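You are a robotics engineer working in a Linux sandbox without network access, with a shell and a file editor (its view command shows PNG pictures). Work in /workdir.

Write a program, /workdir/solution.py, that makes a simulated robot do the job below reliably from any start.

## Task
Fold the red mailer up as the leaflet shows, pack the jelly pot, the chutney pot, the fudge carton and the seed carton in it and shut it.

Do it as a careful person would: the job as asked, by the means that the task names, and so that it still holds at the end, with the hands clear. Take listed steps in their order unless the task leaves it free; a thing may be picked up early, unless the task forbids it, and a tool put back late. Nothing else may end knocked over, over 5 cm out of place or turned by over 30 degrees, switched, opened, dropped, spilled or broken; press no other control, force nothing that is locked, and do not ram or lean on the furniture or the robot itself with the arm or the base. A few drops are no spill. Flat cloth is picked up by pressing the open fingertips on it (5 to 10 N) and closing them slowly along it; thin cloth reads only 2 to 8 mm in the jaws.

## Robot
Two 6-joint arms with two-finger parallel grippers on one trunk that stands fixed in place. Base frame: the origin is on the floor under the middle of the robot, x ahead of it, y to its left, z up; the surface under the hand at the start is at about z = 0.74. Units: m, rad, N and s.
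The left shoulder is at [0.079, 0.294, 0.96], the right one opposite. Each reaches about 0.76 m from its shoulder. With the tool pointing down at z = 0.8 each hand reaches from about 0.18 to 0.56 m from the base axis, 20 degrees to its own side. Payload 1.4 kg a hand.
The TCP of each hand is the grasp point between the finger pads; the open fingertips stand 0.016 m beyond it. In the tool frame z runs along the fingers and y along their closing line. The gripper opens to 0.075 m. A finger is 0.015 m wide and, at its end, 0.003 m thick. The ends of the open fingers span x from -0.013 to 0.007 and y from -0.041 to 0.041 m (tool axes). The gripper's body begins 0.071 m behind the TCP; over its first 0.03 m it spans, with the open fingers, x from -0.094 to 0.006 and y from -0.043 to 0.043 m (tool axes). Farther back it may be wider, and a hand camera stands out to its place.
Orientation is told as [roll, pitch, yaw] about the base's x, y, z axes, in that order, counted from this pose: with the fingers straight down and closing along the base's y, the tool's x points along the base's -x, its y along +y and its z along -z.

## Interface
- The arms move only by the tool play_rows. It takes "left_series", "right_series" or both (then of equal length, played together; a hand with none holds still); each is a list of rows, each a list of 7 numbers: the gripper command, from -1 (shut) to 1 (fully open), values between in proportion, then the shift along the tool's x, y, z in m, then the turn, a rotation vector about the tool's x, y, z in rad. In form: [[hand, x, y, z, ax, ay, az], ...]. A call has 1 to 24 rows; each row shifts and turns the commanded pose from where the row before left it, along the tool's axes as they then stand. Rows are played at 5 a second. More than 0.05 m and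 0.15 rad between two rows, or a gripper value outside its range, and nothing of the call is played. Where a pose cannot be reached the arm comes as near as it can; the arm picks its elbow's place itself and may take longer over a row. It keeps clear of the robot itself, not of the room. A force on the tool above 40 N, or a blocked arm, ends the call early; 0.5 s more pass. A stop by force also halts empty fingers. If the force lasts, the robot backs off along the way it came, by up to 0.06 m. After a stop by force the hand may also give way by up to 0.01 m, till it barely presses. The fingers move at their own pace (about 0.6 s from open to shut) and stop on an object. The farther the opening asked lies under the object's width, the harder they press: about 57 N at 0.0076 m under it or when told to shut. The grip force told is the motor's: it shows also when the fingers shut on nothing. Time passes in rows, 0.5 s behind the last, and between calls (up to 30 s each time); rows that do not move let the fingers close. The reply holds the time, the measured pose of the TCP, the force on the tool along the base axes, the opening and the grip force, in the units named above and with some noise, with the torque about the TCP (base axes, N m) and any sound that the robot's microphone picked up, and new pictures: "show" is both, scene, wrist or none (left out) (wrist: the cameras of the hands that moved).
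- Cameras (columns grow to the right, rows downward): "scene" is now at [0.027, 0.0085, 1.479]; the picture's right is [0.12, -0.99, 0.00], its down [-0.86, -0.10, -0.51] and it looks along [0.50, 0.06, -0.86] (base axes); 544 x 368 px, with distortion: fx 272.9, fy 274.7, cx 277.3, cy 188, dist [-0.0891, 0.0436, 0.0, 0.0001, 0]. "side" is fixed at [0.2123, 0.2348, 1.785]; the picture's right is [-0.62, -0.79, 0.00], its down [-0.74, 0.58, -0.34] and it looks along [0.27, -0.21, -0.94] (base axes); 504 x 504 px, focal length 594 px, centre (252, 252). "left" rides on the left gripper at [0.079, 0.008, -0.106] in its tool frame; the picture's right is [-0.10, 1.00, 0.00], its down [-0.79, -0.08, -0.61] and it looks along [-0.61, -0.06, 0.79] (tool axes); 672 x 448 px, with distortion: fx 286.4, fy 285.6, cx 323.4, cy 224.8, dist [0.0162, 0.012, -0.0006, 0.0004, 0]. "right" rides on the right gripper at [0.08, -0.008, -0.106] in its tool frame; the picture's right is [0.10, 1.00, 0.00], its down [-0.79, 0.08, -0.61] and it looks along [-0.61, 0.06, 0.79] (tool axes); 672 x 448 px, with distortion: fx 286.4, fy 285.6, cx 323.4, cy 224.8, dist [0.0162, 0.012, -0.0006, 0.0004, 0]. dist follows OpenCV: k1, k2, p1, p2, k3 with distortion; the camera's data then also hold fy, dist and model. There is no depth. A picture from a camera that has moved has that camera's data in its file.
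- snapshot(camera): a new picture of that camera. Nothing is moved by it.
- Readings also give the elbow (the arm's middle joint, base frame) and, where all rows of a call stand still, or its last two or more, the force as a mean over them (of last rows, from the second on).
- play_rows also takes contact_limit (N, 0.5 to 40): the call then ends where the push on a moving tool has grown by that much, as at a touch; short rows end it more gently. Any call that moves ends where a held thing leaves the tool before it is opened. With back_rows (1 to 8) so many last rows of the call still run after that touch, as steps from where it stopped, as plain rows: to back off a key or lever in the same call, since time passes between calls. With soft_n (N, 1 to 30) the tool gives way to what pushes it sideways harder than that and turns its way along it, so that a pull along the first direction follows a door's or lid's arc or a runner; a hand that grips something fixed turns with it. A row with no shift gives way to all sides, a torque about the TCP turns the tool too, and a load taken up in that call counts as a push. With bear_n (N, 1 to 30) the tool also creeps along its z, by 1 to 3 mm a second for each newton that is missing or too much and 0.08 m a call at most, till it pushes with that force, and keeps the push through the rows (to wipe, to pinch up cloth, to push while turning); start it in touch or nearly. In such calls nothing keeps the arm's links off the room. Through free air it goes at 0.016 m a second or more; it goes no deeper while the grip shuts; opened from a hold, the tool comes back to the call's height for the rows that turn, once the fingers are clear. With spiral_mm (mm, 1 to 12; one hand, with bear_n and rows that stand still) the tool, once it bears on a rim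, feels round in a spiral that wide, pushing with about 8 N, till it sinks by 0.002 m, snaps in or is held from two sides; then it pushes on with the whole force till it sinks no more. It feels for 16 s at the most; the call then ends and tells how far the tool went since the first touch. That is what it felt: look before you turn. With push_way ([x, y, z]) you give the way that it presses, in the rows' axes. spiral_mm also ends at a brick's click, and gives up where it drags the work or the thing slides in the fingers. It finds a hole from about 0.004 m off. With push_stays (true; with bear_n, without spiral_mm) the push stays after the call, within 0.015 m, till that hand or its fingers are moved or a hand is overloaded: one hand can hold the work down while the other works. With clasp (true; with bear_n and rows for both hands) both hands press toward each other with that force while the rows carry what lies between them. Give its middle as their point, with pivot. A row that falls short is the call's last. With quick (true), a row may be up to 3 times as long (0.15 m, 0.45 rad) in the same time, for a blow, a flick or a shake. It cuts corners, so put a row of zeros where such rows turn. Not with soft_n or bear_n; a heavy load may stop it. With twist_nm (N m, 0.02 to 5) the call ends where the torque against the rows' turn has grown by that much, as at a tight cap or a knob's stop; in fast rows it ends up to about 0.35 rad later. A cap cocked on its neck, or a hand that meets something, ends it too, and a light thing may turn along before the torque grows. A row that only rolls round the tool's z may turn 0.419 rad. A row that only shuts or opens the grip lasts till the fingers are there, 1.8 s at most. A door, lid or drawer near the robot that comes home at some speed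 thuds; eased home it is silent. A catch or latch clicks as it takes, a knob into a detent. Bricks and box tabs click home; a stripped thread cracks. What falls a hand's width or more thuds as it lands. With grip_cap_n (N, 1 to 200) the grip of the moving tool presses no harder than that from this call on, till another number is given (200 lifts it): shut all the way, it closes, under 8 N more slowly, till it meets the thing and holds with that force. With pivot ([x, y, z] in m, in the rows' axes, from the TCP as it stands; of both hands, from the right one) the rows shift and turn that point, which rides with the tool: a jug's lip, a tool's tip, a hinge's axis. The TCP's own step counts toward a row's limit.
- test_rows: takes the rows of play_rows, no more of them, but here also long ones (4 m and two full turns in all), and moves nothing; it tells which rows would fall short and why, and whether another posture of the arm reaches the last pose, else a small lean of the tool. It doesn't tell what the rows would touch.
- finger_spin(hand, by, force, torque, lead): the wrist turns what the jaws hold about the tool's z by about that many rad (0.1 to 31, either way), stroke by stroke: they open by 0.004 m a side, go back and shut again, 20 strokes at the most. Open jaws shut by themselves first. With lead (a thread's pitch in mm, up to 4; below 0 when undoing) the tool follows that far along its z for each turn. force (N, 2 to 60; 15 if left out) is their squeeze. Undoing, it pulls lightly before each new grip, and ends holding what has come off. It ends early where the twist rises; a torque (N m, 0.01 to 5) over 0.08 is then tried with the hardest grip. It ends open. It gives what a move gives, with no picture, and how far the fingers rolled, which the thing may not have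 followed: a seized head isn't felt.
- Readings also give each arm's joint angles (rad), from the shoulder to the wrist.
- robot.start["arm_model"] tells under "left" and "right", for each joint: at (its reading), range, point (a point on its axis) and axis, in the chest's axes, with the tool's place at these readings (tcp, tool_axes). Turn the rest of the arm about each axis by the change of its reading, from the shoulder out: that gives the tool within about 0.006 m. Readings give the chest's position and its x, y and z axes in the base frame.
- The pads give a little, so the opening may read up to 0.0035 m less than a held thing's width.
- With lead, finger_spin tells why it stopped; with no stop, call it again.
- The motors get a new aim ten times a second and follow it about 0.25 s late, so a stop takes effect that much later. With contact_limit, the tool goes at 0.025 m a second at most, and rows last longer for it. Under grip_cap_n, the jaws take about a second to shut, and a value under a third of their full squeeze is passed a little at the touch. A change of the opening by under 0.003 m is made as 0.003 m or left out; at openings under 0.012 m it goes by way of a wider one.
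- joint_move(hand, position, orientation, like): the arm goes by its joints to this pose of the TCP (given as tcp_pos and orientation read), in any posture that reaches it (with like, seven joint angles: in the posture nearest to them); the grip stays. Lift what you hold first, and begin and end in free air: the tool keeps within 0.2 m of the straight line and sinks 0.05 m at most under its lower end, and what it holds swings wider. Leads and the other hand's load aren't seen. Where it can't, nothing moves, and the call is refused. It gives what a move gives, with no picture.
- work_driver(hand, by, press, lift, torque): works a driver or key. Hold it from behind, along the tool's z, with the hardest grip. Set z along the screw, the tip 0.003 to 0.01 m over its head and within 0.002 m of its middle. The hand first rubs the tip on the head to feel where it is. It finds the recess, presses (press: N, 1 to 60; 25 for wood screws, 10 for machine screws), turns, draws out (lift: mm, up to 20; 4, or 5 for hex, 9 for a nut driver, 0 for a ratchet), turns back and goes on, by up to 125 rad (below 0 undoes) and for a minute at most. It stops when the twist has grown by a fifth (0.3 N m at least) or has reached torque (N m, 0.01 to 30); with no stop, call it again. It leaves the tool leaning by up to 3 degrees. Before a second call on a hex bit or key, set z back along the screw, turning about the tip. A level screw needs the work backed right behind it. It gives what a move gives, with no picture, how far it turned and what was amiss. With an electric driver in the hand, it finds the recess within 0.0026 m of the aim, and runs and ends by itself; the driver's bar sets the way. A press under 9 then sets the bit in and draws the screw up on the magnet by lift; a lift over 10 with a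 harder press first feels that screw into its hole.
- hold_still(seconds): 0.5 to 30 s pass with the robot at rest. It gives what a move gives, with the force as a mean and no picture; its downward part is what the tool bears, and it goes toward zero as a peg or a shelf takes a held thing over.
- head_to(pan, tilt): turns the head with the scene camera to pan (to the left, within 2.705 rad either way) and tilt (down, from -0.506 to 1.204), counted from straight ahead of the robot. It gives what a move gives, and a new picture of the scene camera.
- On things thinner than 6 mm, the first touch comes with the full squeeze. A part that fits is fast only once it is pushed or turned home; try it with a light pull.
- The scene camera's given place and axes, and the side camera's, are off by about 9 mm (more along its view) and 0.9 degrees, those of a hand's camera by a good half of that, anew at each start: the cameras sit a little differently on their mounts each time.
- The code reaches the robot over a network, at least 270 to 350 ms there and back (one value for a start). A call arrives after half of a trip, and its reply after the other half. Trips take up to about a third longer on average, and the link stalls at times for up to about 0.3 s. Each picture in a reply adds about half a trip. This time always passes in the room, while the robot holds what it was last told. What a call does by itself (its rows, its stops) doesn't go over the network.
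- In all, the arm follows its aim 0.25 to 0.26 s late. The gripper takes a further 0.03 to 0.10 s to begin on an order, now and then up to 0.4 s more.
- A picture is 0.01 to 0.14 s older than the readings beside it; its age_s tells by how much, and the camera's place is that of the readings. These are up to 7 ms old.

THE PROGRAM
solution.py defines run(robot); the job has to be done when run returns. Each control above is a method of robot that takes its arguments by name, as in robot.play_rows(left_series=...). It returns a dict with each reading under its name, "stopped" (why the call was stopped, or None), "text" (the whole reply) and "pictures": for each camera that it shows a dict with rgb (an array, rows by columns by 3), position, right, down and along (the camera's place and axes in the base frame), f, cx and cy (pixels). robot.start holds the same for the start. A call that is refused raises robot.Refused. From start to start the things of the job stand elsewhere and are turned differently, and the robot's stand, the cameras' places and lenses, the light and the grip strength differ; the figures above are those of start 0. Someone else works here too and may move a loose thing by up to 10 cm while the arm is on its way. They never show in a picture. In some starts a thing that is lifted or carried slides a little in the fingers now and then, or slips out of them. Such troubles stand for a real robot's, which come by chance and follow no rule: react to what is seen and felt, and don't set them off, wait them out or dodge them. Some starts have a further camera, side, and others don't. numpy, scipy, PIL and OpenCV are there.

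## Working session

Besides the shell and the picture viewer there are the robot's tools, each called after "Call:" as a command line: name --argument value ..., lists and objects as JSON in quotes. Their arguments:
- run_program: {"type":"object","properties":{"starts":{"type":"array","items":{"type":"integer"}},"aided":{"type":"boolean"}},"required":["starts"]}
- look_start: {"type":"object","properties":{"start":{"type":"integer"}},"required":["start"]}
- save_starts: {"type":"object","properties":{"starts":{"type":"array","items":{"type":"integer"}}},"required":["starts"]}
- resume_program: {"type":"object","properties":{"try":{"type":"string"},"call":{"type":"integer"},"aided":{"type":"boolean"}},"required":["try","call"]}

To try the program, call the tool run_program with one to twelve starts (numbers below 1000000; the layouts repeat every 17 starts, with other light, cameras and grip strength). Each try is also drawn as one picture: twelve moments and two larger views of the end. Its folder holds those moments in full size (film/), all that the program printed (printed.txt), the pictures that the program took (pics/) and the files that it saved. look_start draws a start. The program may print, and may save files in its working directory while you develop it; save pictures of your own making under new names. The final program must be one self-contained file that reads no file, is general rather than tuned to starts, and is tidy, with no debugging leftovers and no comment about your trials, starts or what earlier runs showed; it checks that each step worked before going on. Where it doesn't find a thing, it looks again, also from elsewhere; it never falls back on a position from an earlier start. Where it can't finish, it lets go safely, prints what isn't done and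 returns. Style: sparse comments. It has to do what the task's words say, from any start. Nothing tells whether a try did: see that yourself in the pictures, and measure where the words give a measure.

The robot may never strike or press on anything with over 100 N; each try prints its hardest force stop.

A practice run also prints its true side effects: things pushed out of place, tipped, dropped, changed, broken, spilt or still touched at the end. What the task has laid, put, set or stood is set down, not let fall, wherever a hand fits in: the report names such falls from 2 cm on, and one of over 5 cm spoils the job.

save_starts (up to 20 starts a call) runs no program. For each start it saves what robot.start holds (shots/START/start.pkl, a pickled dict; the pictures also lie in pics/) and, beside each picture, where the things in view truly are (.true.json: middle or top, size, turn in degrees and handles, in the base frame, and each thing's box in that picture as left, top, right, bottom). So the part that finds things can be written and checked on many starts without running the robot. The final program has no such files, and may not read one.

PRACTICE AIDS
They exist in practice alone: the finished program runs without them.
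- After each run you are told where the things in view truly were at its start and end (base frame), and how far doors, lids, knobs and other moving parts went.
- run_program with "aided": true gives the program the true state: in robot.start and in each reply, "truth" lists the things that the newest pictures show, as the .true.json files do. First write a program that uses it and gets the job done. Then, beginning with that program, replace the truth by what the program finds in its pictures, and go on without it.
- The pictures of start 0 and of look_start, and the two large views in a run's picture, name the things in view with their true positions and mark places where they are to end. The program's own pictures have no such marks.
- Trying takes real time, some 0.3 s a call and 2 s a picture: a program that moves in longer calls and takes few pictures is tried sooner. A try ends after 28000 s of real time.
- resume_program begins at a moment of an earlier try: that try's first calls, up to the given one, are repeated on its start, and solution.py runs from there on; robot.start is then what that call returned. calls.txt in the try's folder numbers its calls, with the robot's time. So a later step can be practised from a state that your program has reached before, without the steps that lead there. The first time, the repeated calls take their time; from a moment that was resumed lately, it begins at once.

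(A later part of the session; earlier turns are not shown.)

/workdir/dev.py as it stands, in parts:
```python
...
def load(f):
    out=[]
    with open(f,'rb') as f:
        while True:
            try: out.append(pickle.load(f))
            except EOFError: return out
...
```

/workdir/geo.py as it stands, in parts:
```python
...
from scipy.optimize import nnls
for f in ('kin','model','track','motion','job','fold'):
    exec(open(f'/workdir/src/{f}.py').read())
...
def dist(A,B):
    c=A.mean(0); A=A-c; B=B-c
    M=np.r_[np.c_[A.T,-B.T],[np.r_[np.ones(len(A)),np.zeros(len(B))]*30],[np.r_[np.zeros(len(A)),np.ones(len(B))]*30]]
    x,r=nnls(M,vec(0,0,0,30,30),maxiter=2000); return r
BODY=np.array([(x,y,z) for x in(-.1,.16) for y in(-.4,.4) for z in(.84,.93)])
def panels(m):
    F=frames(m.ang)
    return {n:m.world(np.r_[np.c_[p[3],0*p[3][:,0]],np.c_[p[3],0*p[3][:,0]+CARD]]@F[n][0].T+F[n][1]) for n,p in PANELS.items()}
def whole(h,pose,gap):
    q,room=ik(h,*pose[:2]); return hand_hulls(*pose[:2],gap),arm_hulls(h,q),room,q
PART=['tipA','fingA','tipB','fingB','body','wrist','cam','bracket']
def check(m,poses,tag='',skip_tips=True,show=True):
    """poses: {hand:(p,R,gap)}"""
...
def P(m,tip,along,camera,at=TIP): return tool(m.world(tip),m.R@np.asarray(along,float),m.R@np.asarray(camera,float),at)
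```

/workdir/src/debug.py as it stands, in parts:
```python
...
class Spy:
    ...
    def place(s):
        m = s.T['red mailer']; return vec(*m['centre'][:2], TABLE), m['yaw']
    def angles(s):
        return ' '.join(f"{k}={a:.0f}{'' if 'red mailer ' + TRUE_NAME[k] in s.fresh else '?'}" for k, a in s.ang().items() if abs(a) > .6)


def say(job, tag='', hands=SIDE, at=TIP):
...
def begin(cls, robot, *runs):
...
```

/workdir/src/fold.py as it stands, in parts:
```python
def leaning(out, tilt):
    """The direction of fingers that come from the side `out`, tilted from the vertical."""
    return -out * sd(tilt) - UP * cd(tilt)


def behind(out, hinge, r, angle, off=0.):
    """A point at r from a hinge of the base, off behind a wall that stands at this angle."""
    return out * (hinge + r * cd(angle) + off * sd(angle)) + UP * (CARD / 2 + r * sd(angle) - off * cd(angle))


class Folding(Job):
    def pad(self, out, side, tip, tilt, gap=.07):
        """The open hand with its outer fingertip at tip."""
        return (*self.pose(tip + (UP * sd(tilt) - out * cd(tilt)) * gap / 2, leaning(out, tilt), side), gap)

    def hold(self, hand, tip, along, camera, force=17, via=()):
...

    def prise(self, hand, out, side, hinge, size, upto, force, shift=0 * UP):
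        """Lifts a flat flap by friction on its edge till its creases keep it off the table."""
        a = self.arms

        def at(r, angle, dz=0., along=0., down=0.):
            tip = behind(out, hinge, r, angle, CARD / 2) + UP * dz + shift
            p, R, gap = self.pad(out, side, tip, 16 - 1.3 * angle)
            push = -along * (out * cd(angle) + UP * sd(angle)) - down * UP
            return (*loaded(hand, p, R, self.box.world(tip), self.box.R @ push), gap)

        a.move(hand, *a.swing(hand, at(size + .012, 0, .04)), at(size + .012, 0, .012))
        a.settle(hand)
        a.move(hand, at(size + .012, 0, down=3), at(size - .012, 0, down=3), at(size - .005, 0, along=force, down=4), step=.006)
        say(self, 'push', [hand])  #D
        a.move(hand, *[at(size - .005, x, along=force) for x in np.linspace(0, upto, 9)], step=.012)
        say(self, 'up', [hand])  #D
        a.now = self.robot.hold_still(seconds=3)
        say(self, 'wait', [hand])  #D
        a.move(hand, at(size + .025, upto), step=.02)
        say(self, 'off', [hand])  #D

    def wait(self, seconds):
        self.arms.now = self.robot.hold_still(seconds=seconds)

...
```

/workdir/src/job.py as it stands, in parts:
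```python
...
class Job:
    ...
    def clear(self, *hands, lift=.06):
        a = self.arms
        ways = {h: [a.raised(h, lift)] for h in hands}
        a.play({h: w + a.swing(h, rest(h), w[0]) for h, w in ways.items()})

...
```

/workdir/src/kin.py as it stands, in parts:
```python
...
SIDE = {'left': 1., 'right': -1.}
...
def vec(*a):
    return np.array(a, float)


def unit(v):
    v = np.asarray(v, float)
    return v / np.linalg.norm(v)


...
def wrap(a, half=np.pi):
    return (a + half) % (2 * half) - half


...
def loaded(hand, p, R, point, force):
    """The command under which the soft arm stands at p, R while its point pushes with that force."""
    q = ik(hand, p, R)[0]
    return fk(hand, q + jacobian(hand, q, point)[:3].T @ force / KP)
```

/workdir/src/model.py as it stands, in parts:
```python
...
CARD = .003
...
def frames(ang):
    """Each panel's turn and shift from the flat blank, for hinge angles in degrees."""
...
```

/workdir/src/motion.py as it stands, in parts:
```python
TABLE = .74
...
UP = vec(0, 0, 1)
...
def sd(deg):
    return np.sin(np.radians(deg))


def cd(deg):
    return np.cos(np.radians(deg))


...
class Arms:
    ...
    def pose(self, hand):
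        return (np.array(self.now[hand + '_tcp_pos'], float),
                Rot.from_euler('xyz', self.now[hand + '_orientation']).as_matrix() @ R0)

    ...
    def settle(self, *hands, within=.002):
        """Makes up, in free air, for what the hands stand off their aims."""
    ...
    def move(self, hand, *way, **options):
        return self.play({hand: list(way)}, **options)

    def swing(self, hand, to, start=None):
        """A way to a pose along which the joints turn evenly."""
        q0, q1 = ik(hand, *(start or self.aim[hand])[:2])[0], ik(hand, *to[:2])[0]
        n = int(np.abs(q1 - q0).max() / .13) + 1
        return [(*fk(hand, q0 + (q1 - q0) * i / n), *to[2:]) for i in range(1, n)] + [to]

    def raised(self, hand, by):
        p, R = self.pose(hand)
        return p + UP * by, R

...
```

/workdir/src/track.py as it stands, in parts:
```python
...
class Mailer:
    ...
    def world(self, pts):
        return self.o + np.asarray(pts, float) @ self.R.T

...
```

View /workdir/runs/036_start9/film.png

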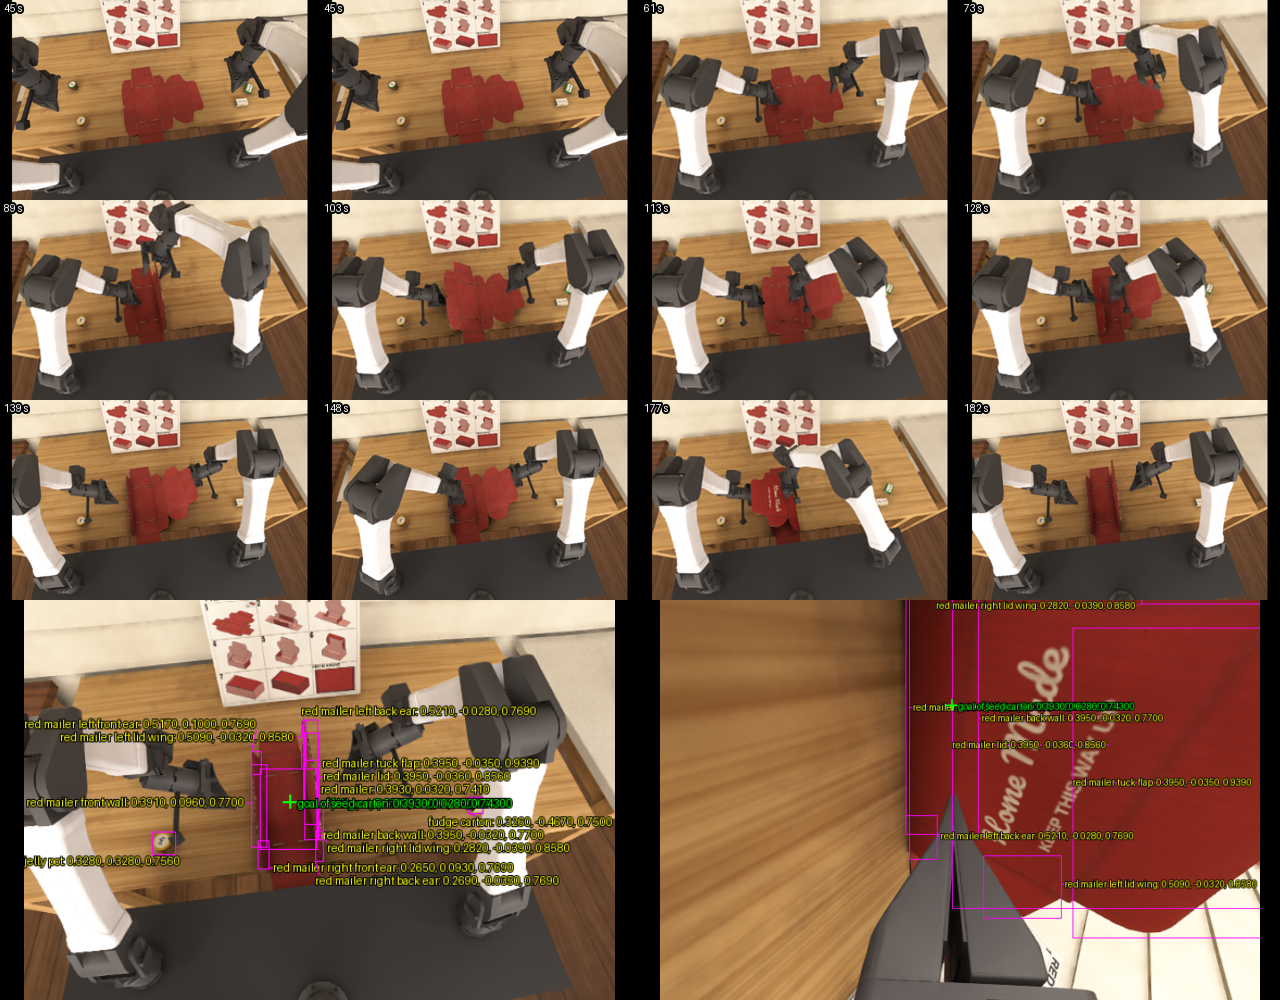

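View /workdir/start0/pics/000_scene.png

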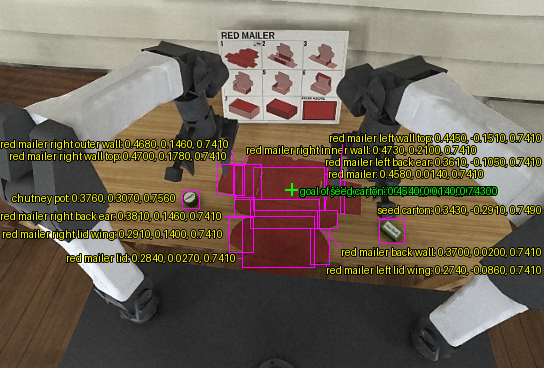

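```bash
cd /workdir
cat > t2.py <<'E'
from geo import *
ang={'back':82,'lid':8,'front':79}
print('right hand pinching front wall')
for lean in (0,20,35):
  for yaw,o in ((-180,(.39,.03)),(-150,(.39,.02)),(-120,(.4,.01)),(-90,(.41,0))):
    m=Mailer((*o,TABLE),yaw,ang)
    check(m,{'right':(*P(m,vec(0,-.064,.03),leaning(U,lean),U),.04)},f'{lean} {yaw}')
m=Mailer((.39,.03,TABLE),-180,ang)
for tip,ln in ((vec(0,.13,.26),45),(vec(0,.06,.26),45),(vec(0,-.03,.25),45),(vec(0,-.064,.15),30),(vec(0,-.064,.08),20)):
    check(m,{'right':(*P(m,tip,leaning(U,ln),U),.04)},f'{tip} {ln}')
print('left hand')
for lean in (0,20):
  for yaw,o,c in ((-180,(.39,.03),1),(-150,(.39,.03),1),(-130,(.39,.03),1),(-120,(.4,.03),1),(-130,(.4,.03),-1),(-90,(.41,0),-1)):
    m=Mailer((*o,TABLE),yaw,ang)
    check(m,{'left':(*P(m,vec(0,-.064,.03),leaning(U*c,lean),U*c),.04)},f'{lean} {yaw} {c}')
E
python3 t2.py
```

```text
right hand pinching front wall
0 -180 | r room -0.32(J4) body 125 tab 102 fingB-front 13 
0 -150 | r room 0.21(J4) body 96 tab 102 fingB-front 13 
0 -120 | r room 0.49(J4) body 113 tab 102 fingB-front 13 
0 -90 | r room 0.64(J4) body 130 tab 102 fingB-front 13 
20 -180 | r room 0.65(J4) body 80 tab 95 fingB-front 13 
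20 -150 | r room 1.00(J4) body 57 tab 95 fingB-front 13 
20 -120 | r room 1.13(J4) body 90 tab 95 fingB-front 13 
20 -90 | r room 1.07(J4) body 131 tab 95 fingB-front 13 
35 -180 | r room 0.97(J5) body 58 tab 65 fingB-front 13 
35 -150 | r room 1.21(J3) body 38 tab 65 fingB-front 13 
35 -120 | r room 1.00(J3) body 79 tab 65 fingB-front 13 
35 -90 | r room 1.02(J3) body 126 tab 65 fingB-front 13 
[0.   0.13 0.26] 45 | r room 0.87(J4) body 107 tab 268 fingB-tuck 57 
[0.   0.06 0.26] 45 | r room 0.78(J4) body 107 tab 268 fingA-tuck 48 
[ 0.   -0.03  0.25] 45 | r room 0.62(J4) body 100 tab 258 fingA-tuck 77 
[ 0.    -0.064  0.15 ] 30 | r room 0.55(J4) body 74 tab 198 body-tuck 82 
[ 0.    -0.064  0.08 ] 20 | r room 0.55(J4) body 80 tab 145 fingB-front 45 
left hand
0 -180 1 | l room 0.71(J4) body 125 tab 102 fingB-front 13 
0 -150 1 | l room 0.81(J4) body 96 tab 102 fingB-front 13 
0 -130 1 | l room 0.62(J6) body 97 tab 102 fingB-front 13 
0 -120 1 | l room 0.43(J6) body 113 tab 102 fingB-front 13 
0 -130 -1 | l room 0.58(J6) body 90 tab 102 fingA-front 13 
0 -90 -1 | l room 0.64(J4) body 130 tab 102 fingA-front 13 
20 -180 1 | l room 1.09(J3) body 80 tab 95 fingB-front 13 
20 -150 1 | l room 0.88(J6) body 57 tab 95 fingB-front 13 
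20 -130 1 | l room 0.44(J6) body 68 tab 95 fingB-front 13 
20 -120 1 | l room 0.25(J6) body 90 tab 95 fingB-front 13 
20 -130 -1 | l room 0.39(J6) body 110 tab 95 fingA-front 13 
20 -90 -1 | l room 1.07(J4) body 131 tab 95 fingA-front 13 
```

```bash
cd /workdir; cat > t2.py <<'E'
from geo import *
import geo
ang={'back':84,'lid':8,'front':80}
def eartip(m,s,t,a,r=.04,off=.005,z=.028):
    F=frames({**m.ang,'x':0})['back' if t>0 else 'front']
    return F[0]@vec(s*(.1+r*cd(a)+off*sd(a)),t*(.059+z),CARD/2+r*sd(a)-off*cd(a))+F[1]
for xc in (.41,):
 for t in (1,-1):
  for cam in ('out',):
    print('ear',t,cam,xc)
    for a,lean,fw in {1:((-15,45,-10),(0,45,-10),(30,45,0),(60,45,0),(90,45,15),(115,45,25),(140,45,30),(150,45,30)),-1:((-15,30,30),(0,30,30),(30,35,25),(60,40,20),(90,45,10),(115,45,5),(140,45,0),(150,45,0))}[t]:
        m=Mailer((xc,0,TABLE),-90,{**ang,'bearR' if t>0 else 'fearR':min(140,max(a,0)),**({'fearR':82} if t>0 else {})})
        al=-U*np.tan(np.radians(lean))+V*np.tan(np.radians(fw))-UP
        c=U if cam=='out' else -V
        check(m,{'right':P(m,eartip(m,1,t,a),al,c),'left':P(m,vec(-.045,-.01,CARD),.6*U+.45*V-UP,-V)},f'{a}')
E
python3 t2.py
```

```text
ear 1 out 0.41
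-15 | r room 0.63(J4) body 291 tab 33 body-wingR 0 | l room 0.87(J3) body 88 tab 35 body-lid 4 | hh 179
0 | r room 0.67(J4) body 281 tab 34 body-wingR 0 | l room 0.87(J3) body 88 tab 35 body-lid 4 | hh 181
30 | r room 0.72(J6) body 236 tab 39 body-wingR 0 | l room 0.87(J3) body 88 tab 35 body-lid 4 | hh 175
60 | r room 0.77(J6) body 218 tab 40 body-wingR 0 | l room 0.87(J3) body 88 tab 35 body-lid 4 | hh 162
90 | r room 0.85(J6) body 153 tab 38 fingA-bearR 13 | l room 0.87(J3) body 88 tab 35 body-lid 4 | hh 136
115 | r room 0.74(J3) body 114 tab 38 fingB-fearR 12 | l room 0.87(J3) body 88 tab 35 body-lid 4 | hh 112
140 | r room 0.73(J3) body 103 tab 38 body-fearR 7 | l room 0.87(J3) body 88 tab 35 body-lid 4 | hh 93
150 | r room 0.76(J3) body 108 tab 37 body-fearR 5 | l room 0.87(J3) body 88 tab 35 body-lid 4 | hh 87
ear -1 out 0.41
-15 | r room 0.27(J3) body 7 tab 57 fingA-fearR 14 | l room 0.87(J3) body 88 tab 35 body-lid 4 | hh 144
0 | r room 0.30(J3) body 16 tab 58 fingA-fearR 8 | l room 0.87(J3) body 88 tab 35 body-lid 4 | hh 144
30 | r room 0.42(J3) body 51 tab 60 fingA-fearR 8 | l room 0.87(J3) body 88 tab 35 body-lid 4 | hh 149
60 | r room 0.55(J3) body 85 tab 52 fingB-fearR 8 | l room 0.87(J3) body 88 tab 35 body-lid 4 | hh 148
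90 | r room 0.75(J3) body 128 tab 41 fingB-fearR 8 | l room 0.87(J3) body 88 tab 35 body-lid 4 | hh 142
115 | r room 0.84(J3) body 143 tab 42 fingB-fearR 7 | l room 0.87(J3) body 88 tab 35 body-lid 4 | hh 125
140 | r room 0.82(J5) body 150 tab 42 fingB-fearR 6 | l room 0.87(J3) body 88 tab 35 body-lid 4 | hh 110
150 | r room 0.83(J5) body 144 tab 41 fingB-fearR 0 | l room 0.87(J3) body 88 tab 35 body-lid 4 | hh 105
```

```bash
cd /workdir; cat >> geo.py <<'E'
def margin(m,h,ps,skip=(),tips=True):
    Pn=panels(m); H,A,room,q=whole(h,ps,ps[2] if len(ps)>2 else 0)
    d=min((dist(x,y),PART[i] if i<8 else 'arm',n) for i,x in enumerate(H+A[2:]) for n,y in Pn.items() if not(tips and i in(0,2)) and not (n in skip and i<4)
          and np.linalg.norm(x.mean(0)-y.mean(0))<.22)
    body=min(dist(x,BODY) for x in H[4:]+A[2:]); tab=min(x[:,2].min() for x in H[4:]+A[2:])-TABLE
    return min(d[0],body-.025,tab-.01,room*.08),d
def dirn(lean,fw,s=1): return -s*U*np.tan(np.radians(lean))+V*np.tan(np.radians(fw))-UP
def eartip(m,s,t,a,r=.04,off=.005,z=.028):
    F=frames(m.ang)['back' if t>0 else 'front']
    return F[0]@vec(s*(.1+r*cd(a)+off*sd(a)),t*(.059+z),CARD/2+r*sd(a)-off*cd(a))+F[1]
E
cat > t2.py <<'E'
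from geo import *
ang={'back':84,'lid':8,'front':80}
for t in (1,-1):
  for caz in (0,-45,-90):
    for a in (-10,45,90,142):
        e='bearR' if t>0 else 'fearR'
        m=Mailer((.41,0,TABLE),-90,{**ang,e:min(140,max(a,0)),**({'fearR':82} if t>0 else {})})
        c=U*cd(caz)+V*sd(caz); tip=eartip(m,1,t,a); n=vec(sd(a),t*cd(a),0)
        res=[]
        for lean in (15,30,45,55):
            for fw in (-20,0,15,30,45):
                al=dirn(lean,fw)
                if unit(al)@n>.1: continue
                v,d=margin(m,'right',P(m,tip,al,c),skip=(e,)); res.append((round(v*1e3),lean,fw,d[1]+'-'+d[2]))
        print(t,caz,a,sorted(res)[::-1][:4])
E
python3 t2.py
```

```text
1 0 -10 [(1, 45, -20, 'body-wingR'), (0, 30, 0, 'body-lid'), (0, 30, -20, 'body-wingR'), (0, 15, 0, 'body-lid')]
1 0 45 [(27, 45, 30, 'body-wingR'), (23, 30, 30, 'body-wingR'), (16, 45, 45, 'fingB-fearR'), (11, 55, 45, 'fingB-fearR')]
1 0 90 [(14, 15, 15, 'body-wingR'), (13, 45, 15, 'body-wingR'), (13, 30, 15, 'body-wingR'), (12, 45, 30, 'fingB-fearR')]
1 0 142 [(11, 15, 30, 'body-fearR'), (6, 45, 30, 'body-fearR'), (5, 30, 30, 'body-fearR'), (5, 15, 45, 'body-fearR')]
1 -45 -10 [(17, 55, -20, 'fingA-outerR'), (11, 45, -20, 'body-wingR'), (0, 30, 0, 'body-wingR'), (0, 15, 0, 'body-wingR')]
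1 -45 45 [(14, 55, -20, 'body-wingR'), (12, 55, 0, 'body-wingR'), (9, 55, 15, 'body-wingR'), (4, 55, 30, 'body-wingR')]
1 -45 90 [(5, 45, 45, 'body-wingR'), (4, 30, 45, 'fingB-fearR'), (0, 55, 30, 'body-wingR'), (0, 55, 15, 'body-wingR')]
1 -45 142 [(13, 15, 45, 'body-front'), (10, 30, 45, 'body-lid'), (0, 55, 30, 'body-lid'), (0, 55, 15, 'body-lid')]
1 -90 -10 [(10, 55, -20, 'fingA-outerR'), (1, 30, 0, 'body-wingR'), (1, 15, 0, 'body-wingR'), (0, 45, -20, 'body-wingR')]
1 -90 45 [(28, 45, 45, 'body-wingR'), (25, 55, 15, 'body-wingR'), (25, 55, 0, 'body-wingR'), (23, 55, 30, 'body-innerR')]
1 -90 90 [(19, 55, 45, 'fingB-fearR'), (13, 45, 45, 'body-wingR'), (12, 55, 30, 'body-wingR'), (10, 30, 45, 'body-wingR')]
1 -90 142 [(5, 15, 45, 'body-lid'), (0, 55, 45, 'body-wingR'), (0, 55, 30, 'body-wingR'), (0, 55, 15, 'body-wingR')]
-1 0 -10 [(27, 30, 15, 'fingA-front'), (26, 30, 0, 'fingA-front'), (21, 45, 15, 'fingA-front'), (17, 15, 15, 'fingA-front')]
-1 0 45 [(31, 45, 0, 'fingB-front'), (30, 30, 0, 'fingB-front'), (28, 45, 15, 'fingB-front'), (23, 30, 15, 'fingB-front')]
-1 0 90 [(35, 30, 0, 'fingB-front'), (34, 45, 0, 'fingB-front'), (34, 15, 0, 'fingB-front'), (27, 45, 15, 'fingB-front')]
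-1 0 142 [(21, 15, 0, 'fingB-front'), (19, 30, 0, 'fingB-front'), (17, 45, 0, 'fingB-front'), (12, 15, 15, 'fingB-front')]
-1 -45 -10 [(30, 30, 0, 'fingB-front'), (29, 45, 15, 'fingA-outerR'), (28, 30, 15, 'fingB-front'), (20, 15, 0, 'fingB-front')]
-1 -45 45 [(34, 30, 30, 'fingB-front'), (32, 45, 15, 'body-wingR'), (26, 55, 0, 'body-wingR'), (25, 15, 30, 'fingB-front')]
-1 -45 90 [(21, 45, 30, 'body-wingR'), (21, 30, 30, 'fingB-front'), (14, 15, 30, 'fingB-front'), (12, 55, 15, 'body-wingR')]
-1 -45 142 [(12, 30, 15, 'fingB-front'), (12, 15, 15, 'fingB-front'), (7, 45, 15, 'body-wingR'), (5, 55, 30, 'fingB-front')]
-1 -90 -10 [(37, 30, 0, 'body-wingR'), (36, 15, 0, 'fingB-front'), (20, 55, 15, 'body-innerR'), (18, 45, 15, 'fingA-outerR')]
-1 -90 45 [(31, 45, 30, 'fingA-outerR'), (28, 45, 15, 'body-wingR'), (27, 55, 15, 'body-innerR'), (25, 55, 0, 'body-wingR')]
-1 -90 90 [(25, 55, 30, 'body-wingR'), (25, 30, 30, 'fingB-front'), (23, 55, 45, 'fingB-front'), (22, 15, 30, 'fingB-front')]
-1 -90 142 [(18, 15, 15, 'fingA-front'), (15, 30, 15, 'body-lid'), (12, 55, 30, 'fingB-front'), (12, 45, 15, 'body-wingR')]
```

```bash
cd /workdir; cat > t2.py <<'E'
from geo import *
ang={'back':84,'lid':8,'front':80}
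def show(t,c,seq,extra={},r=.043,z=.025):
    e='bearR' if t>0 else 'fearR'
    for a,lean,fw in seq:
        m=Mailer((.41,0,TABLE),-90,{**ang,e:min(140,max(a,0)),**extra})
        v,d=margin(m,'right',P(m,eartip(m,1,t,a,r,.005,z),dirn(lean,fw),c),skip=(e,)); print(t,a,lean,fw,round(v*1e3),round(d[0]*1e3),d[1:])
show(1,-V,((-20,48,0),(0,48,0),(30,48,10),(60,48,25),(80,48,40),(90,48,45)))
print()
show(1,U,((25,45,35),(45,40,32),(70,35,28),(90,30,28),(115,25,28),(140,20,28),(150,20,28)))
print()
show(-1,U,((-20,30,15),(0,30,15),(45,30,8),(90,25,3),(115,22,0),(140,20,0),(150,20,0)),{'bearR':82})
print('holder')
for ex in ({},{'outerL':90,'topL':90,'innerL':90,'fearL':90,'bearL':90}):
 m=Mailer((.41,0,TABLE),-90,{**ang,**ex})
 for u,v,lean,fw in ((-.03,0,25,33),(-.03,0,15,33),(-.04,0,15,33),(-.05,0,10,33),(-.03,0,35,38),(-.03,-.005,25,30)):
    vv,d=margin(m,'left',P(m,vec(u,v,CARD),dirn(lean,fw,-1),-V)); print(u,v,lean,fw,round(vv*1e3),round(d[0]*1e3),d[1:])
E
python3 t2.py
```

```text
1 -20 48 0 24 24 ('body', 'wingR')
1 0 48 0 27 27 ('body', 'wingR')
1 30 48 10 25 25 ('body', 'wingR')
1 60 48 25 19 19 ('body', 'wingR')
1 80 48 40 19 19 ('body', 'wingR')
1 90 48 45 18 18 ('body', 'wingR')

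1 25 45 35 24 27 ('body', 'wingR')
1 45 40 32 30 30 ('body', 'fearR')
1 70 35 28 26 26 ('body', 'fearR')
1 90 30 28 20 20 ('body', 'fearR')
1 115 25 28 21 21 ('body', 'fearR')
1 140 20 28 23 23 ('body', 'wingR')
1 150 20 28 17 17 ('body', 'wingR')

-1 -20 30 15 29 29 ('fingA', 'front')
-1 0 30 15 30 30 ('fingA', 'front')
-1 45 30 8 28 28 ('fingB', 'front')
-1 90 25 3 26 26 ('fingA', 'bearR')
-1 115 22 0 25 25 ('fingA', 'bearR')
-1 140 20 0 23 23 ('fingB', 'front')
-1 150 20 0 17 17 ('fingB', 'front')
holder
-0.03 0 25 33 9 9 ('body', 'fearL')
-0.03 0 15 33 12 12 ('body', 'front')
-0.04 0 15 33 13 13 ('body', 'front')
-0.05 0 10 33 15 15 ('body', 'fearL')
-0.03 0 35 38 1 1 ('body', 'fearL')
-0.03 -0.005 25 30 10 10 ('body', 'fearL')
-0.03 0 25 33 0 0 ('body', 'fearL')
-0.03 0 15 33 3 3 ('body', 'innerL')
-0.04 0 15 33 0 0 ('body', 'fearL')
-0.05 0 10 33 0 0 ('body', 'fearL')
-0.03 0 35 38 0 0 ('body', 'fearL')
-0.03 -0.005 25 30 0 0 ('body', 'fearL')
```

```bash
cd /workdir
cat > src/walls.py <<'E'


def slant(s, lean, forward):
    """Fingers that come from the mailer's side s and from its front, by these angles."""
    return -s * U * np.tan(np.radians(lean)) + V * np.tan(np.radians(forward)) - UP


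class Walls(Folding):
    def side(self, hand):
        return -SIDE[hand]

    def pinch(self, hand, tip, along, camera, via=(), force=6, gap=.045):
        a = self.arms
        first, *others = [(*self.pose(p, along, camera), gap) for p in (*via, tip + UP * .06)]
        a.move(hand, *a.swing(hand, first), *others)
        a.settle(hand)
        at = self.pose(tip, along, camera)
        a.move(hand, (*at, gap), step=.02)
        a.move(hand, (*at, .012), (*at, .012), (*at, 0), (*at, 0), (*at, 0))
        if force:
            a.move(hand, loaded(hand, *at, self.box.world(tip), -UP * force))
        say(self, 'pinch', [hand])  #D

    def unpinch(self, hand, gap=.04, by=.07):
        a = self.arms
        at = a.pose(hand)
        a.move(hand, at, (*at, gap), (*at, gap), (*at, gap), a.raised(hand, by), step=.02)

    def hold_front(self, hand):
        s = self.side(hand)
        self.pinch(hand, vec(s * .055, -.061, .027), slant(s, 33, 0), s * U)

    def turn(self, hand, o, yaw):
        a, s = self.arms, self.side(hand)
        high = slant(s, 45, 0)
        a.move(hand, *[self.pose(p, d, s * U) for p, d in ((vec(0, .17, .15), slant(s, 30, -35)), (vec(0, .15, .28), high), (vec(0, -.05, .27), high))])
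        tip, along = vec(0, -.063, .027), slant(s, 18, 0)
        self.pinch(hand, tip, along, s * U, via=[vec(0, -.063, .13)], force=0)
        m, way = self.box, []
        for f in np.linspace(0, 1, 8):
            self.box = Mailer(m.o + f * (o - m.o), m.yaw + f * wrap(yaw - m.yaw, 180), m.ang)
            way.append(self.pose(tip + UP * .002, along, s * U))
        a.move(hand, *way, self.pose(tip, along, s * U), turn=.08)
        say(self, 'turned', [hand])  #D
        self.unpinch(hand)

    def ear(self, hand, wall, camera, stages, hold):
        a, s, t = self.arms, self.side(hand), 1 if wall == 'back' else -1
        R, shift = frames(self.box.ang)[wall]

        def at(angle, lean, forward, r=.043, z=.025, up=0.):
            tip = vec(s * (.1 + r * cd(angle) + .005 * sd(angle)), t * (.059 + z), CARD / 2 + r * sd(angle) - .005 * cd(angle))
            return (*self.pose(R @ tip + shift + UP * up, slant(s, lean, forward), camera), 0)

        a.move(hand, *a.swing(hand, at(*stages[0], r=.085, up=.04)), at(*stages[0], r=.075))
        a.settle(hand)
        a.move(hand, *[at(*x) for x in stages], step=.012)
        say(self, 'ear', [hand])  #D
        self.wait(hold)
        back = [x for x in stages[::-1] if x[0] > .45 * stages[-1][0] - 5]
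        a.move(hand, *[at(*x) for x in back], at(*back[-1], r=.06, up=.01), at(*back[-1], r=.09, up=.05), step=.02)
        say(self, 'off', [hand])  #D

    def ears(self, hand):
        s = self.side(hand)
        self.ear(hand, 'back', -V, ((-25, 48, 0), (0, 48, 0), (30, 48, 10), (60, 48, 25), (80, 48, 40), (95, 48, 45)), 2)
        self.arms.move(hand, self.pose(vec(s * .22, -.01, .1), slant(s, 40, 30), s * U - V))
        self.ear(hand, 'back', s * U, ((20, 45, 35), (45, 40, 32), (70, 35, 28), (90, 30, 28), (115, 25, 28), (140, 20, 28), (152, 20, 28)), 5)
        self.ear(hand, 'front', s * U, ((-25, 30, 15), (0, 30, 15), (22, 30, 12), (45, 30, 8), (68, 28, 5), (90, 25, 3), (115, 22, 0), (140, 20, 0), (152, 20, 0)), 5)
E
cat > mk2.sh <<'E'
#!/bin/bash
cd /workdir/src; cat kin.py model.py track.py motion.py job.py fold.py walls.py debug.py ../"$1" > ../solution.py; cd ..; python3 -m py_compile solution.py
E
sed -i "s/for f in ('kin','model','track','motion','job','fold')/for f in ('kin','model','track','motion','job','fold','walls')/" geo.py
cat > exp/x10.py <<'E'


class T(Walls):
    def look(s):
        s.robot.snapshot(camera='scene'); s.box = Mailer(*s.robot.place(), s.robot.ang())
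def run(robot):
    j = begin(T, robot, '036_start9'); a = j.arms; j.look()
    j.clear('left')
    j.turn('right', vec(.41, 0, TABLE), -90)
    j.look(); j.hold_front('right'); j.look()
    j.ears('left')
    j.unpinch('right'); j.look(); j.hold_front('left'); j.look()
    j.ears('right'); j.look()
E
./mk2.sh exp/x10.py
```

```text
(no output)
```

Call:
resume_program --try "runs/036_start9" --call 76 --aided true

```text
start 9: the program ran to its end; ended at 332 s after 58 calls; force stops 0; side effects: gift mailer front is still touched; picture: runs/037_start9/film.png
truly, at the start (base frame, m): red mailer middle [0.377, -0.114, 0.741], turned -80.0 degrees; jelly pot middle [0.328, 0.328, 0.756], turned -15.0 degrees; red mailer inside top [0.381, -0.114, 0.743], turned -80.0 degrees; chutney pot middle [0.538, 0.393, 0.756], turned 62.0 degrees; fudge carton middle [0.326, -0.467, 0.75], turned 87.0 degrees; seed carton middle [0.398, -0.538, 0.749], turned -38.0 degrees; red mailer left front ear middle [0.27, -0.005, 0.741], turned to -0.0 degrees (shut 90.0, open 0.0); red mailer left wall top middle [0.349, 0.048, 0.741], turned to 0.0 degrees (shut 90.0, open 0.0); red mailer left inner wall middle [0.343, 0.079, 0.741], turned to 0.0 degrees (shut 90.0, open 0.0); red mailer left outer wall middle [0.354, 0.016, 0.741], turned to -0.0 degrees (shut 90.0, open 0.0); red mailer front wall middle [0.291, -0.13, 0.741], turned to 0.0 degrees (shut 90.0, open 0.0); red mailer left back ear middle [0.441, 0.025, 0.741], turned to 0.0 degrees (shut 90.0, open 0.0); red mailer right front ear middle [0.314, -0.253, 0.741], turned to -0.0 degrees (shut 90.0, open 0.0); red mailer right outer wall middle [0.4, -0.245, 0.741], turned to -0.0 degrees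 (shut 90.0, open 0.0); red mailer right wall top middle [0.406, -0.277, 0.741], turned to 0.0 degrees (shut 90.0, open 0.0); red mailer right inner wall middle [0.412, -0.308, 0.741], turned to 0.0 degrees (shut 90.0, open 0.0)
truly, at the end (base frame, m): red mailer middle [0.401, -0.006, 0.741], turned -90.0 degrees; jelly pot middle [0.328, 0.328, 0.756], turned -15.0 degrees; red mailer inside top [0.405, -0.006, 0.743], turned -90.0 degrees; chutney pot middle [0.538, 0.393, 0.756], turned 62.0 degrees; fudge carton middle [0.326, -0.467, 0.75], turned 87.0 degrees; seed carton middle [0.398, -0.538, 0.749], turned -38.0 degrees; red mailer left front ear middle [0.366, 0.094, 0.772], turned to 89.6 degrees (shut 90.0, open 0.0); red mailer front wall middle [0.339, -0.006, 0.77], turned to 83.7 degrees (shut 90.0, open 0.0); red mailer right lid wing middle [0.487, -0.12, 0.855], turned to -1.4 degrees (shut 90.0, open 0.0); red mailer right back ear middle [0.442, -0.109, 0.776], turned to 84.0 degrees (shut 90.0, open 0.0); red mailer right front ear middle [0.364, -0.106, 0.772], turned to 88.6 degrees (shut 90.0, open 0.0); red mailer right outer wall middle [0.4, -0.138, 0.742], turned to 0.3 degrees (shut 90.0, open 0.0); red mailer right wall top middle [0.4, -0.171, 0.742], turned to 0.1 degrees (shut 90.0, open 0.0); red mailer left outer wall middle [0.402, 0.127, 0.742], turned to 0.0 degrees (shut 90.0, open 0.0); red mailer right inner wall middle [0.4, -0.203, 0.742], turned to 0.1 degrees (shut 90.0, open 0.0); red mailer left back ear middle [0.449, 0.11, 0.774], turned to 52.2 degrees (shut 90.0, open 0.0)
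truly, parts that move: red mailer left front ear turns from 90 (shut) to 0 (open) degrees: -0 at the start, -1.2 to 152.7 on the way, 89.6 at the end; red mailer left wall top turns from 90 (shut) to 0 (open) degrees: 0 at the start, 0 to 0.2 on the way, 0.1 at the end; red mailer left inner wall turns from 90 (shut) to 0 (open) degrees: 0 at the start, 0 to 0 on the way, -0 at the end; red mailer left outer wall turns from 90 (shut) to 0 (open) degrees: -0 at the start, -0 to 1.9 on the way, 0 at the end; red mailer front wall turns from 90 (shut) to 0 (open) degrees: 0 at the start, 0 to 134.8 on the way, 83.7 at the end; red mailer left back ear turns from 90 (shut) to 0 (open) degrees: 0 at the start, -9.2 to 95.1 on the way, 52.2 at the end; red mailer right front ear turns from 90 (shut) to 0 (open) degrees: -0 at the start, -1.2 to 150.9 on the way, 88.6 at the end; red mailer right outer wall turns from 90 (shut) to 0 (open) degrees: -0 at the start, -0 to 2.2 on the way, 0.3 at the end
STATE NOT FOUND
#7 pinch r[  0 -61  28] F[-0.  -0.2  0.2] g2 | M[0 2 1] y0 t0 | front=90 back=79 lid=8 fearR=-1 fearL=-1
#8 turned r[  4 -63  27] F[-1.3  0.4 -3.1] g2 | M[ 5 -6  3] y-1 t1 | front=91 back=77 lid=8 fearR=-1 outerR=1 fearL=-1
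#15 pinch r[ 57 -63  26] F[ 0.4 -0.  -5.7] g2 | M[-1 -6  2] y1 t0 | front=90 back=76 lid=8 fearR=-1 fearL=-1
#19 ear l[-104   23   32] F[-0.1 -0.2  1.4] g0 | M[0 0 1] y0 t0 | front=90 back=76? lid=8? fearR=-1 fearL=-1 bearL=95
#21 off l[-147   -7   91] F[-3.  -1.2  2.1] g0 | M[0 0 1] y0 t0 | front=90 back=76? lid=8? fearR=-1 fearL=-1 bearL=52
#26 ear l[-63  43  37] F[ 0.4  0.8 -2.4] g0 | M[0 0 1] y0 t0 | front=90 back=79 lid=8 fearR=-1 fearL=-1 bearL=52
#28 off l[-135  -13  101] F[ 0.1 -0.  -0.9] g0 | M[0 0 1] y0 t0 | front=90 back=79? lid=8? fearR=-1 fearL=-1 bearL=52
#31 ear l[-63 -26  29] F[ 1.  -0.2 -3.7] g0 | M[2 2 1] y-2 t0 | front=90 back=78 lid=8? fearR=-1 fearL=152 bearL=52
#33 off l[-136   25   77] F[-0.1  0.2 -1.2] g0 | M[1 0 1] y0 t0 | front=91 back=78? lid=8? fearR=-1 fearL=90 bearL=52
#40 pinch l[-56 -61  25] F[-0.4 -0.4 -4.1] g2 | M[0 1 1] y-1 t0 | front=84 back=76 lid=8 fearR=-1 fearL=90 bearL=52
#45 ear r[105  25  34] F[-1.   0.2  0.4] g0 | M[0 0 1] y0 t0 | front=84 back=76? lid=8? fearR=-1 bearR=84 wingR=-1 fearL=90 bearL=52
#47 off r[148 -10  91] F[ 1.1 -0.2  1.5] g0 | M[0 0 1] y0 t0 | front=84 back=76? lid=8? fearR=-1 bearR=46 wingR=-1 fearL=90 bearL=52
#51 ear r[68 40 30] F[-0.5  0.1  0.2] g0 | M[0 0 1] y0 t0 | front=84 back=73 lid=7 fearR=-1 bearR=143 wingR=-1 fearL=90 bearL=52?
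#53 off r[135 -14  97] F[-0.4  0.6 -1.1] g0 | M[0 0 1] y0 t0 | front=84 back=73? lid=7? fearR=-1 bearR=84 wingR=-1 fearL=90 bearL=52
#55 ear r[ 69 -35  31] F[-1.3  0.1 -2.5] g0 | M[0 1 1] y1 t0 | front=84 back=73 lid=7? fearR=151 bearR=84 wingR=-1? fearL=90 bearL=52
#57 off r[138  21  86] F[-0.8  0.6 -2.5] g0 | M[0 1 1] y1 t0 | front=84 back=73? lid=7? fearR=89 bearR=84 wingR=-1 fearL=90 bearL=52
```

```bash
cd /workdir
python3 - <<'E'
import re
s=open('src/fold.py').read()
s=s.replace('''    def pad(self, out, side, tip, tilt, gap=.07):
        """The open hand with its outer fingertip at tip."""
        return (*self.pose(tip + (UP * sd(tilt) - out * cd(tilt)) * gap / 2, leaning(out, tilt), side), gap)
''','''    def pad(self, out, side, tip, tilt, gap=.07, forward=0, finger=1):
        """The open hand with its outer (1) or inner (-1) fingertip at tip."""
        along = leaning(out, tilt) * cd(forward) - side * sd(forward)
        return (*self.pose(tip + finger * (UP * sd(tilt) - out * cd(tilt)) * gap / 2, along, side), gap)
''')
s=s.replace("def prise(self, hand, out, side, hinge, size, upto, force, shift=0 * UP):","def prise(self, hand, out, side, hinge, size, upto, force, forward=0):")
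s=s.replace("+ UP * dz + shift\n            p, R, gap = self.pad(out, side, tip, 16 - 1.3 * angle)","+ UP * dz\n            p, R, gap = self.pad(out, side, tip, 16 - 1.3 * angle, forward=forward)")
open('src/fold.py','w').write(s)
s=open('src/walls.py').read()
s=s.replace("r=.043, z=.025","r=.035, z=.025")
s+='''
    def side_wall(self, hand):
        a, out = self.arms, self.side(hand) * U

        def outer(tip, tilt, forward=15):
            return self.pad(out, -V, tip, tilt, forward=forward)

        def inner(tip, tilt, gap, force):
            p, R, gap = self.pad(out, -V, tip, tilt, gap, 28, -1)
            return (*loaded(hand, p, R, self.box.world(tip), self.box.R @ force), gap)

        def rolled(bend, tilt, gap, push):
            normal = out * cd(bend) + UP * sd(bend)
            tip = (out * (.103 - .0068 * sd(bend / 2) - .038 * sd(bend)) + .003 * normal
                   + UP * (.0597 + .0068 * cd(bend / 2) + .038 * cd(bend)))
            return inner(tip, tilt, gap, -push * (UP * sd(bend) + out * max(0, cd(bend))))

        self.prise(hand, out, -V, .103, .1195, 32, 5, 25)
        a.move(hand, outer(out * .25 + UP * .04, 48), outer(out * .243 + UP * .012, 48))
        a.settle(hand)
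        a.move(hand, outer(out * .243, 48), outer(out * .195, 48), step=.008)
        say(self, 'under', [hand])  #D
        arc = [outer(behind(out, .103, .088, x, .003), min(48, 100 - .8 * x), 15 + .14 * x) for x in range(10, 101, 10)]
        a.move(hand, *arc, step=.015)
        self.wait(3)
        say(self, 'raised', [hand])  #D
        a.move(hand, *arc[:3:-1], outer(behind(out, .103, .11, 30), 48), step=.02)
        say(self, 'out', [hand])  #D
        a.move(hand, outer(behind(out, .103, .16, 20), 48), inner(behind(out, .103, .16, 30), 45, .02, 0 * U),
               inner(behind(out, .103, .102, 30), 45, .02, 0 * U))
        a.move(hand, *[inner(behind(out, .103, .1, x, .006), 45, .04, 1.3 * (UP * cd(x) - out * sd(x))) for x in (45, 60, 75, 90)], step=.012)
        say(self, 'upright', [hand])  #D
        for x in ((22, 42, .055, 3), (45, 40, .06, 3), (68, 35, .06, 3), (90, 30, .058, 3), (112, 18, .049, 3), (135, 8, .04, 3),
                  (160, 0, .026, 3), (180, 0, .012, 0)):
            a.move(hand, rolled(*x), step=.008)
            say(self, f'roll{x[0]}', [hand])  #D
            self.robot.snapshot(camera='scene')  #D
        at = self.pose(out * .0995 + UP * .022, slant(0, 0, 28), -V)
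        a.move(hand, (*at, 0), (*at, 0), (*at, 0))
        say(self, 'shut', [hand])  #D
        a.move(hand, loaded(hand, *at, self.box.world(out * .0995), -UP * 8))
        say(self, 'pressed', [hand])  #D
'''
open('src/walls.py','w').write(s)
E
cat > exp/x11.py <<'E'


class T(Walls):
    def look(s):
        s.robot.snapshot(camera='scene'); s.box = Mailer(*s.robot.place(), s.robot.ang())
def run(robot):
    j = begin(T, robot, '037_start9'); a = j.arms; j.look()
    j.side_wall('right'); j.look()
    j.unpinch('right'); j.look(); say(j, 'end')
E
./mk2.sh exp/x11.py; tail -3 runs/037_start9/calls.txt; python3 - <<'E'
import pickle
f=open('/workdir/runs/037_start9/state.pkl','rb'); L=[]
while f.peek(1): L.append(pickle.load(f))
print([(d['n'],d['t']) for d in L[-4:]])
E
```

```text
132 328.3 s hold_still
133 331.1 s play_rows
134 331.4 s snapshot
[(55, 322.4), (56, 328.3), (57, 331.1), (58, 331.1)]
```

Call:
resume_program --try "runs/037_start9" --call 133 --aided true

```text
start 9: the program ran to its end; ended at 398 s after 39 calls; force stops 0; side effects: gift mailer front is still touched; picture: runs/038_start9/film.png
truly, at the start (base frame, m): red mailer middle [0.377, -0.114, 0.741], turned -80.0 degrees; jelly pot middle [0.328, 0.328, 0.756], turned -15.0 degrees; red mailer inside top [0.381, -0.114, 0.743], turned -80.0 degrees; chutney pot middle [0.538, 0.393, 0.756], turned 62.0 degrees; fudge carton middle [0.326, -0.467, 0.75], turned 87.0 degrees; seed carton middle [0.398, -0.538, 0.749], turned -38.0 degrees; red mailer left front ear middle [0.27, -0.005, 0.741], turned to -0.0 degrees (shut 90.0, open 0.0); red mailer left wall top middle [0.349, 0.048, 0.741], turned to 0.0 degrees (shut 90.0, open 0.0); red mailer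 left inner wall middle [0.343, 0.079, 0.741], turned to 0.0 degrees (shut 90.0, open 0.0); red mailer left outer wall middle [0.354, 0.016, 0.741], turned to -0.0 degrees (shut 90.0, open 0.0); red mailer front wall middle [0.291, -0.13, 0.741], turned to 0.0 degrees (shut 90.0, open 0.0); red mailer left back ear middle [0.441, 0.025, 0.741], turned to 0.0 degrees (shut 90.0, open 0.0); red mailer right front ear middle [0.314, -0.253, 0.741], turned to -0.0 degrees (shut 90.0, open 0.0); red mailer right outer wall middle [0.4, -0.245, 0.741], turned to -0.0 degrees (shut 90.0, open 0.0); red mailer right wall top middle [0.406, -0.277, 0.741], turned to 0.0 degrees (shut 90.0, open 0.0); red mailer right inner wall middle [0.412, -0.308, 0.741], turned to 0.0 degrees (shut 90.0, open 0.0)
truly, at the end (base frame, m): red mailer middle [0.404, -0.003, 0.741], turned -89.0 degrees; jelly pot middle [0.328, 0.328, 0.756], turned -15.0 degrees; red mailer inside top [0.408, -0.003, 0.743], turned -89.0 degrees; chutney pot middle [0.538, 0.393, 0.756], turned 62.0 degrees; fudge carton middle [0.326, -0.467, 0.75], turned 87.0 degrees; seed carton middle [0.398, -0.538, 0.749], turned -38.0 degrees; red mailer left front ear middle [0.367, 0.097, 0.772], turned to 89.5 degrees (shut 90.0, open 0.0); red mailer front wall middle [0.342, -0.004, 0.77], turned to 83.8 degrees (shut 90.0, open 0.0); red mailer right front ear middle [0.369, -0.104, 0.772], turned to 88.6 degrees (shut 90.0, open 0.0); red mailer right back ear middle [0.447, -0.105, 0.776], turned to 83.9 degrees (shut 90.0, open 0.0); red mailer right lid wing middle [0.492, -0.115, 0.855], turned to -1.3 degrees (shut 90.0, open 0.0); red mailer right outer wall middle [0.406, -0.135, 0.742], turned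 to 0.0 degrees (shut 90.0, open 0.0); red mailer left outer wall middle [0.402, 0.13, 0.742], turned to 0.0 degrees (shut 90.0, open 0.0); red mailer right wall top middle [0.406, -0.168, 0.742], turned to 4.4 degrees (shut 90.0, open 0.0); red mailer left back ear middle [0.45, 0.114, 0.774], turned to 52.2 degrees (shut 90.0, open 0.0); red mailer left wall top middle [0.402, 0.162, 0.742], turned to 0.1 degrees (shut 90.0, open 0.0)
truly, parts that move: red mailer left front ear turns from 90 (shut) to 0 (open) degrees: -0 at the start, -1.1 to 152.7 on the way, 89.5 at the end; red mailer left wall top turns from 90 (shut) to 0 (open) degrees: 0 at the start, 0 to 0.1 on the way, 0.1 at the end; red mailer left inner wall turns from 90 (shut) to 0 (open) degrees: 0 at the start, 0 to 0 on the way, -0 at the end; red mailer left outer wall turns from 90 (shut) to 0 (open) degrees: -0 at the start, -0 to 0.1 on the way, 0 at the end; red mailer front wall turns from 90 (shut) to 0 (open) degrees: 0 at the start, 0 to 91 on the way, 83.8 at the end; red mailer left back ear turns from 90 (shut) to 0 (open) degrees: 0 at the start, -0.6 to 95.1 on the way, 52.2 at the end; red mailer right front ear turns from 90 (shut) to 0 (open) degrees: -0 at the start, -1.1 to 150.9 on the way, 88.6 at the end; red mailer right outer wall turns from 90 (shut) to 0 (open) degrees: -0 at the start, -0 to 11.8 on the way, 0 at the end
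 1  1] y0 t0 | front=84 back=73? lid=7? fearR=89 bearR=84 outerR=11 topR=17 innerR=14 wingR=-1 fearL=90 bearL=52
#9 off r[194   2  63] F[ 0.5  0.9 -2.4] g70 | M[-1  1  1] y0 t0 | front=84 back=73? lid=7? fearR=89 bearR=84 topR=2 innerR=-2 wingR=-1 fearL=90 bearL=52
#13 under r[192  10  23] F[-8.4  1.3 -3. ] g70 | M[-3  2  1] y1 t0 | front=84 back=73? lid=7? fearR=88 bearR=84 topR=2 innerR=-2 wingR=-1? fearL=90 bearL=52
#15 raised r[ 58   1 100] F[ 0.1  0.1 -0.2] g70 | M[-4  3  1] y1 t0 | front=84 back=73 lid=7 fearR=88 bearR=84 topR=2? innerR=-2? wingR=-1 fearL=90 bearL=52
#16 out r[173   3  83] F[ 0.4 -0.   0.1] g70 | M[-4  3  1] y1 t0 | front=84 back=73? lid=7? fearR=88 bearR=84 topR=4 wingR=-1 fearL=90 bearL=52
#18 upright r[119  -3  90] F[-0.2  0.6 -0.1] g40 | M[-4  3  2] y1 t0 | front=84 back=73? lid=7? fearR=88 bearR=84 topR=4 wingR=-1 fearL=90 bearL=52
#19 roll22 r[103  -5  86] F[ 0.6 -0.5  0.1] g55 | M[-4  3  2] y1 t0 | front=84 back=73? lid=7? fearR=88 bearR=84 topR=4 wingR=-1 fearL=90 bearL=52
#21 roll45 r[96 -7 69] F[-0.8  0.7 -1.3] g60 | M[-4  3  1] y1 t0 | front=84 back=73? lid=7? fearR=88 bearR=84 topR=4 wingR=-1 fearL=90 bearL=52
#23 roll68 r[93 -9 55] F[-0.3  0.2 -0.6] g60 | M[-4  3  1] y1 t0 | front=84 back=73? lid=7? fearR=88 bearR=84 topR=4 wingR=-1 fearL=90 bearL=52
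#25 roll90 r[ 94 -10  39] F[-0.  -0.1 -0.2] g58 | M[-4  3  1] y1 t0 | front=84 back=73? lid=7? fearR=88 bearR=84 topR=4 wingR=-1 fearL=90 bearL=52
#27 roll112 r[ 93 -11  33] F[ 0.1 -0.2  0. ] g49 | M[-4  3  1] y1 t0 | front=84 back=73? lid=7? fearR=88 bearR=84 topR=4 wingR=-1 fearL=90 bearL=52
#29 roll135 r[93 -7 27] F[ 0.2 -0.3  0.4] g40 | M[-4  3  1] y1 t0 | front=84 back=73 lid=7? fearR=88 bearR=84? topR=4 wingR=-1 fearL=90 bearL=52
#31 roll160 r[96 -1 24] F[-0.2  0.3 -1.1] g26 | M[-4  3  1] y1 t0 | front=84 back=73 lid=7? fearR=88 bearR=84? topR=4 wingR=-1 fearL=90 bearL=52
#33 roll180 r[97  1 23] F[-0.2  1.1 -3. ] g12 | M[-4  3  1] y1 t0 | front=84 back=73 lid=7? fearR=88 bearR=84? topR=4 wingR=-1 fearL=90 bearL=52
#35 shut r[96  2 22] F[-0.   0.4 -1.7] g2 | M[-3  3  1] y1 t0 | front=84 back=73 lid=7? fearR=89 bearR=84? topR=4 wingR=-1 fearL=90 bearL=52
#36 pressed r[96  0 21] F[ 0.1  0.3 -9. ] g2 | M[-3  3  1] y1 t0 | front=84 back=73 lid=7? fearR=89 bearR=84? topR=4 wingR=-1 fearL=90 bearL=52
#39 end l[-55 -63  25] F[ 0.6 -0.3 -6.1] g2 r[100  -4  92] F[-0.2 -0.3  0. ] g40 | M[0 0 1] y0 t0 | front=84 back=73? lid=7? fearR=89 bearR=84? topR=4 wingR=-1 fearL=90 bearL=52
```

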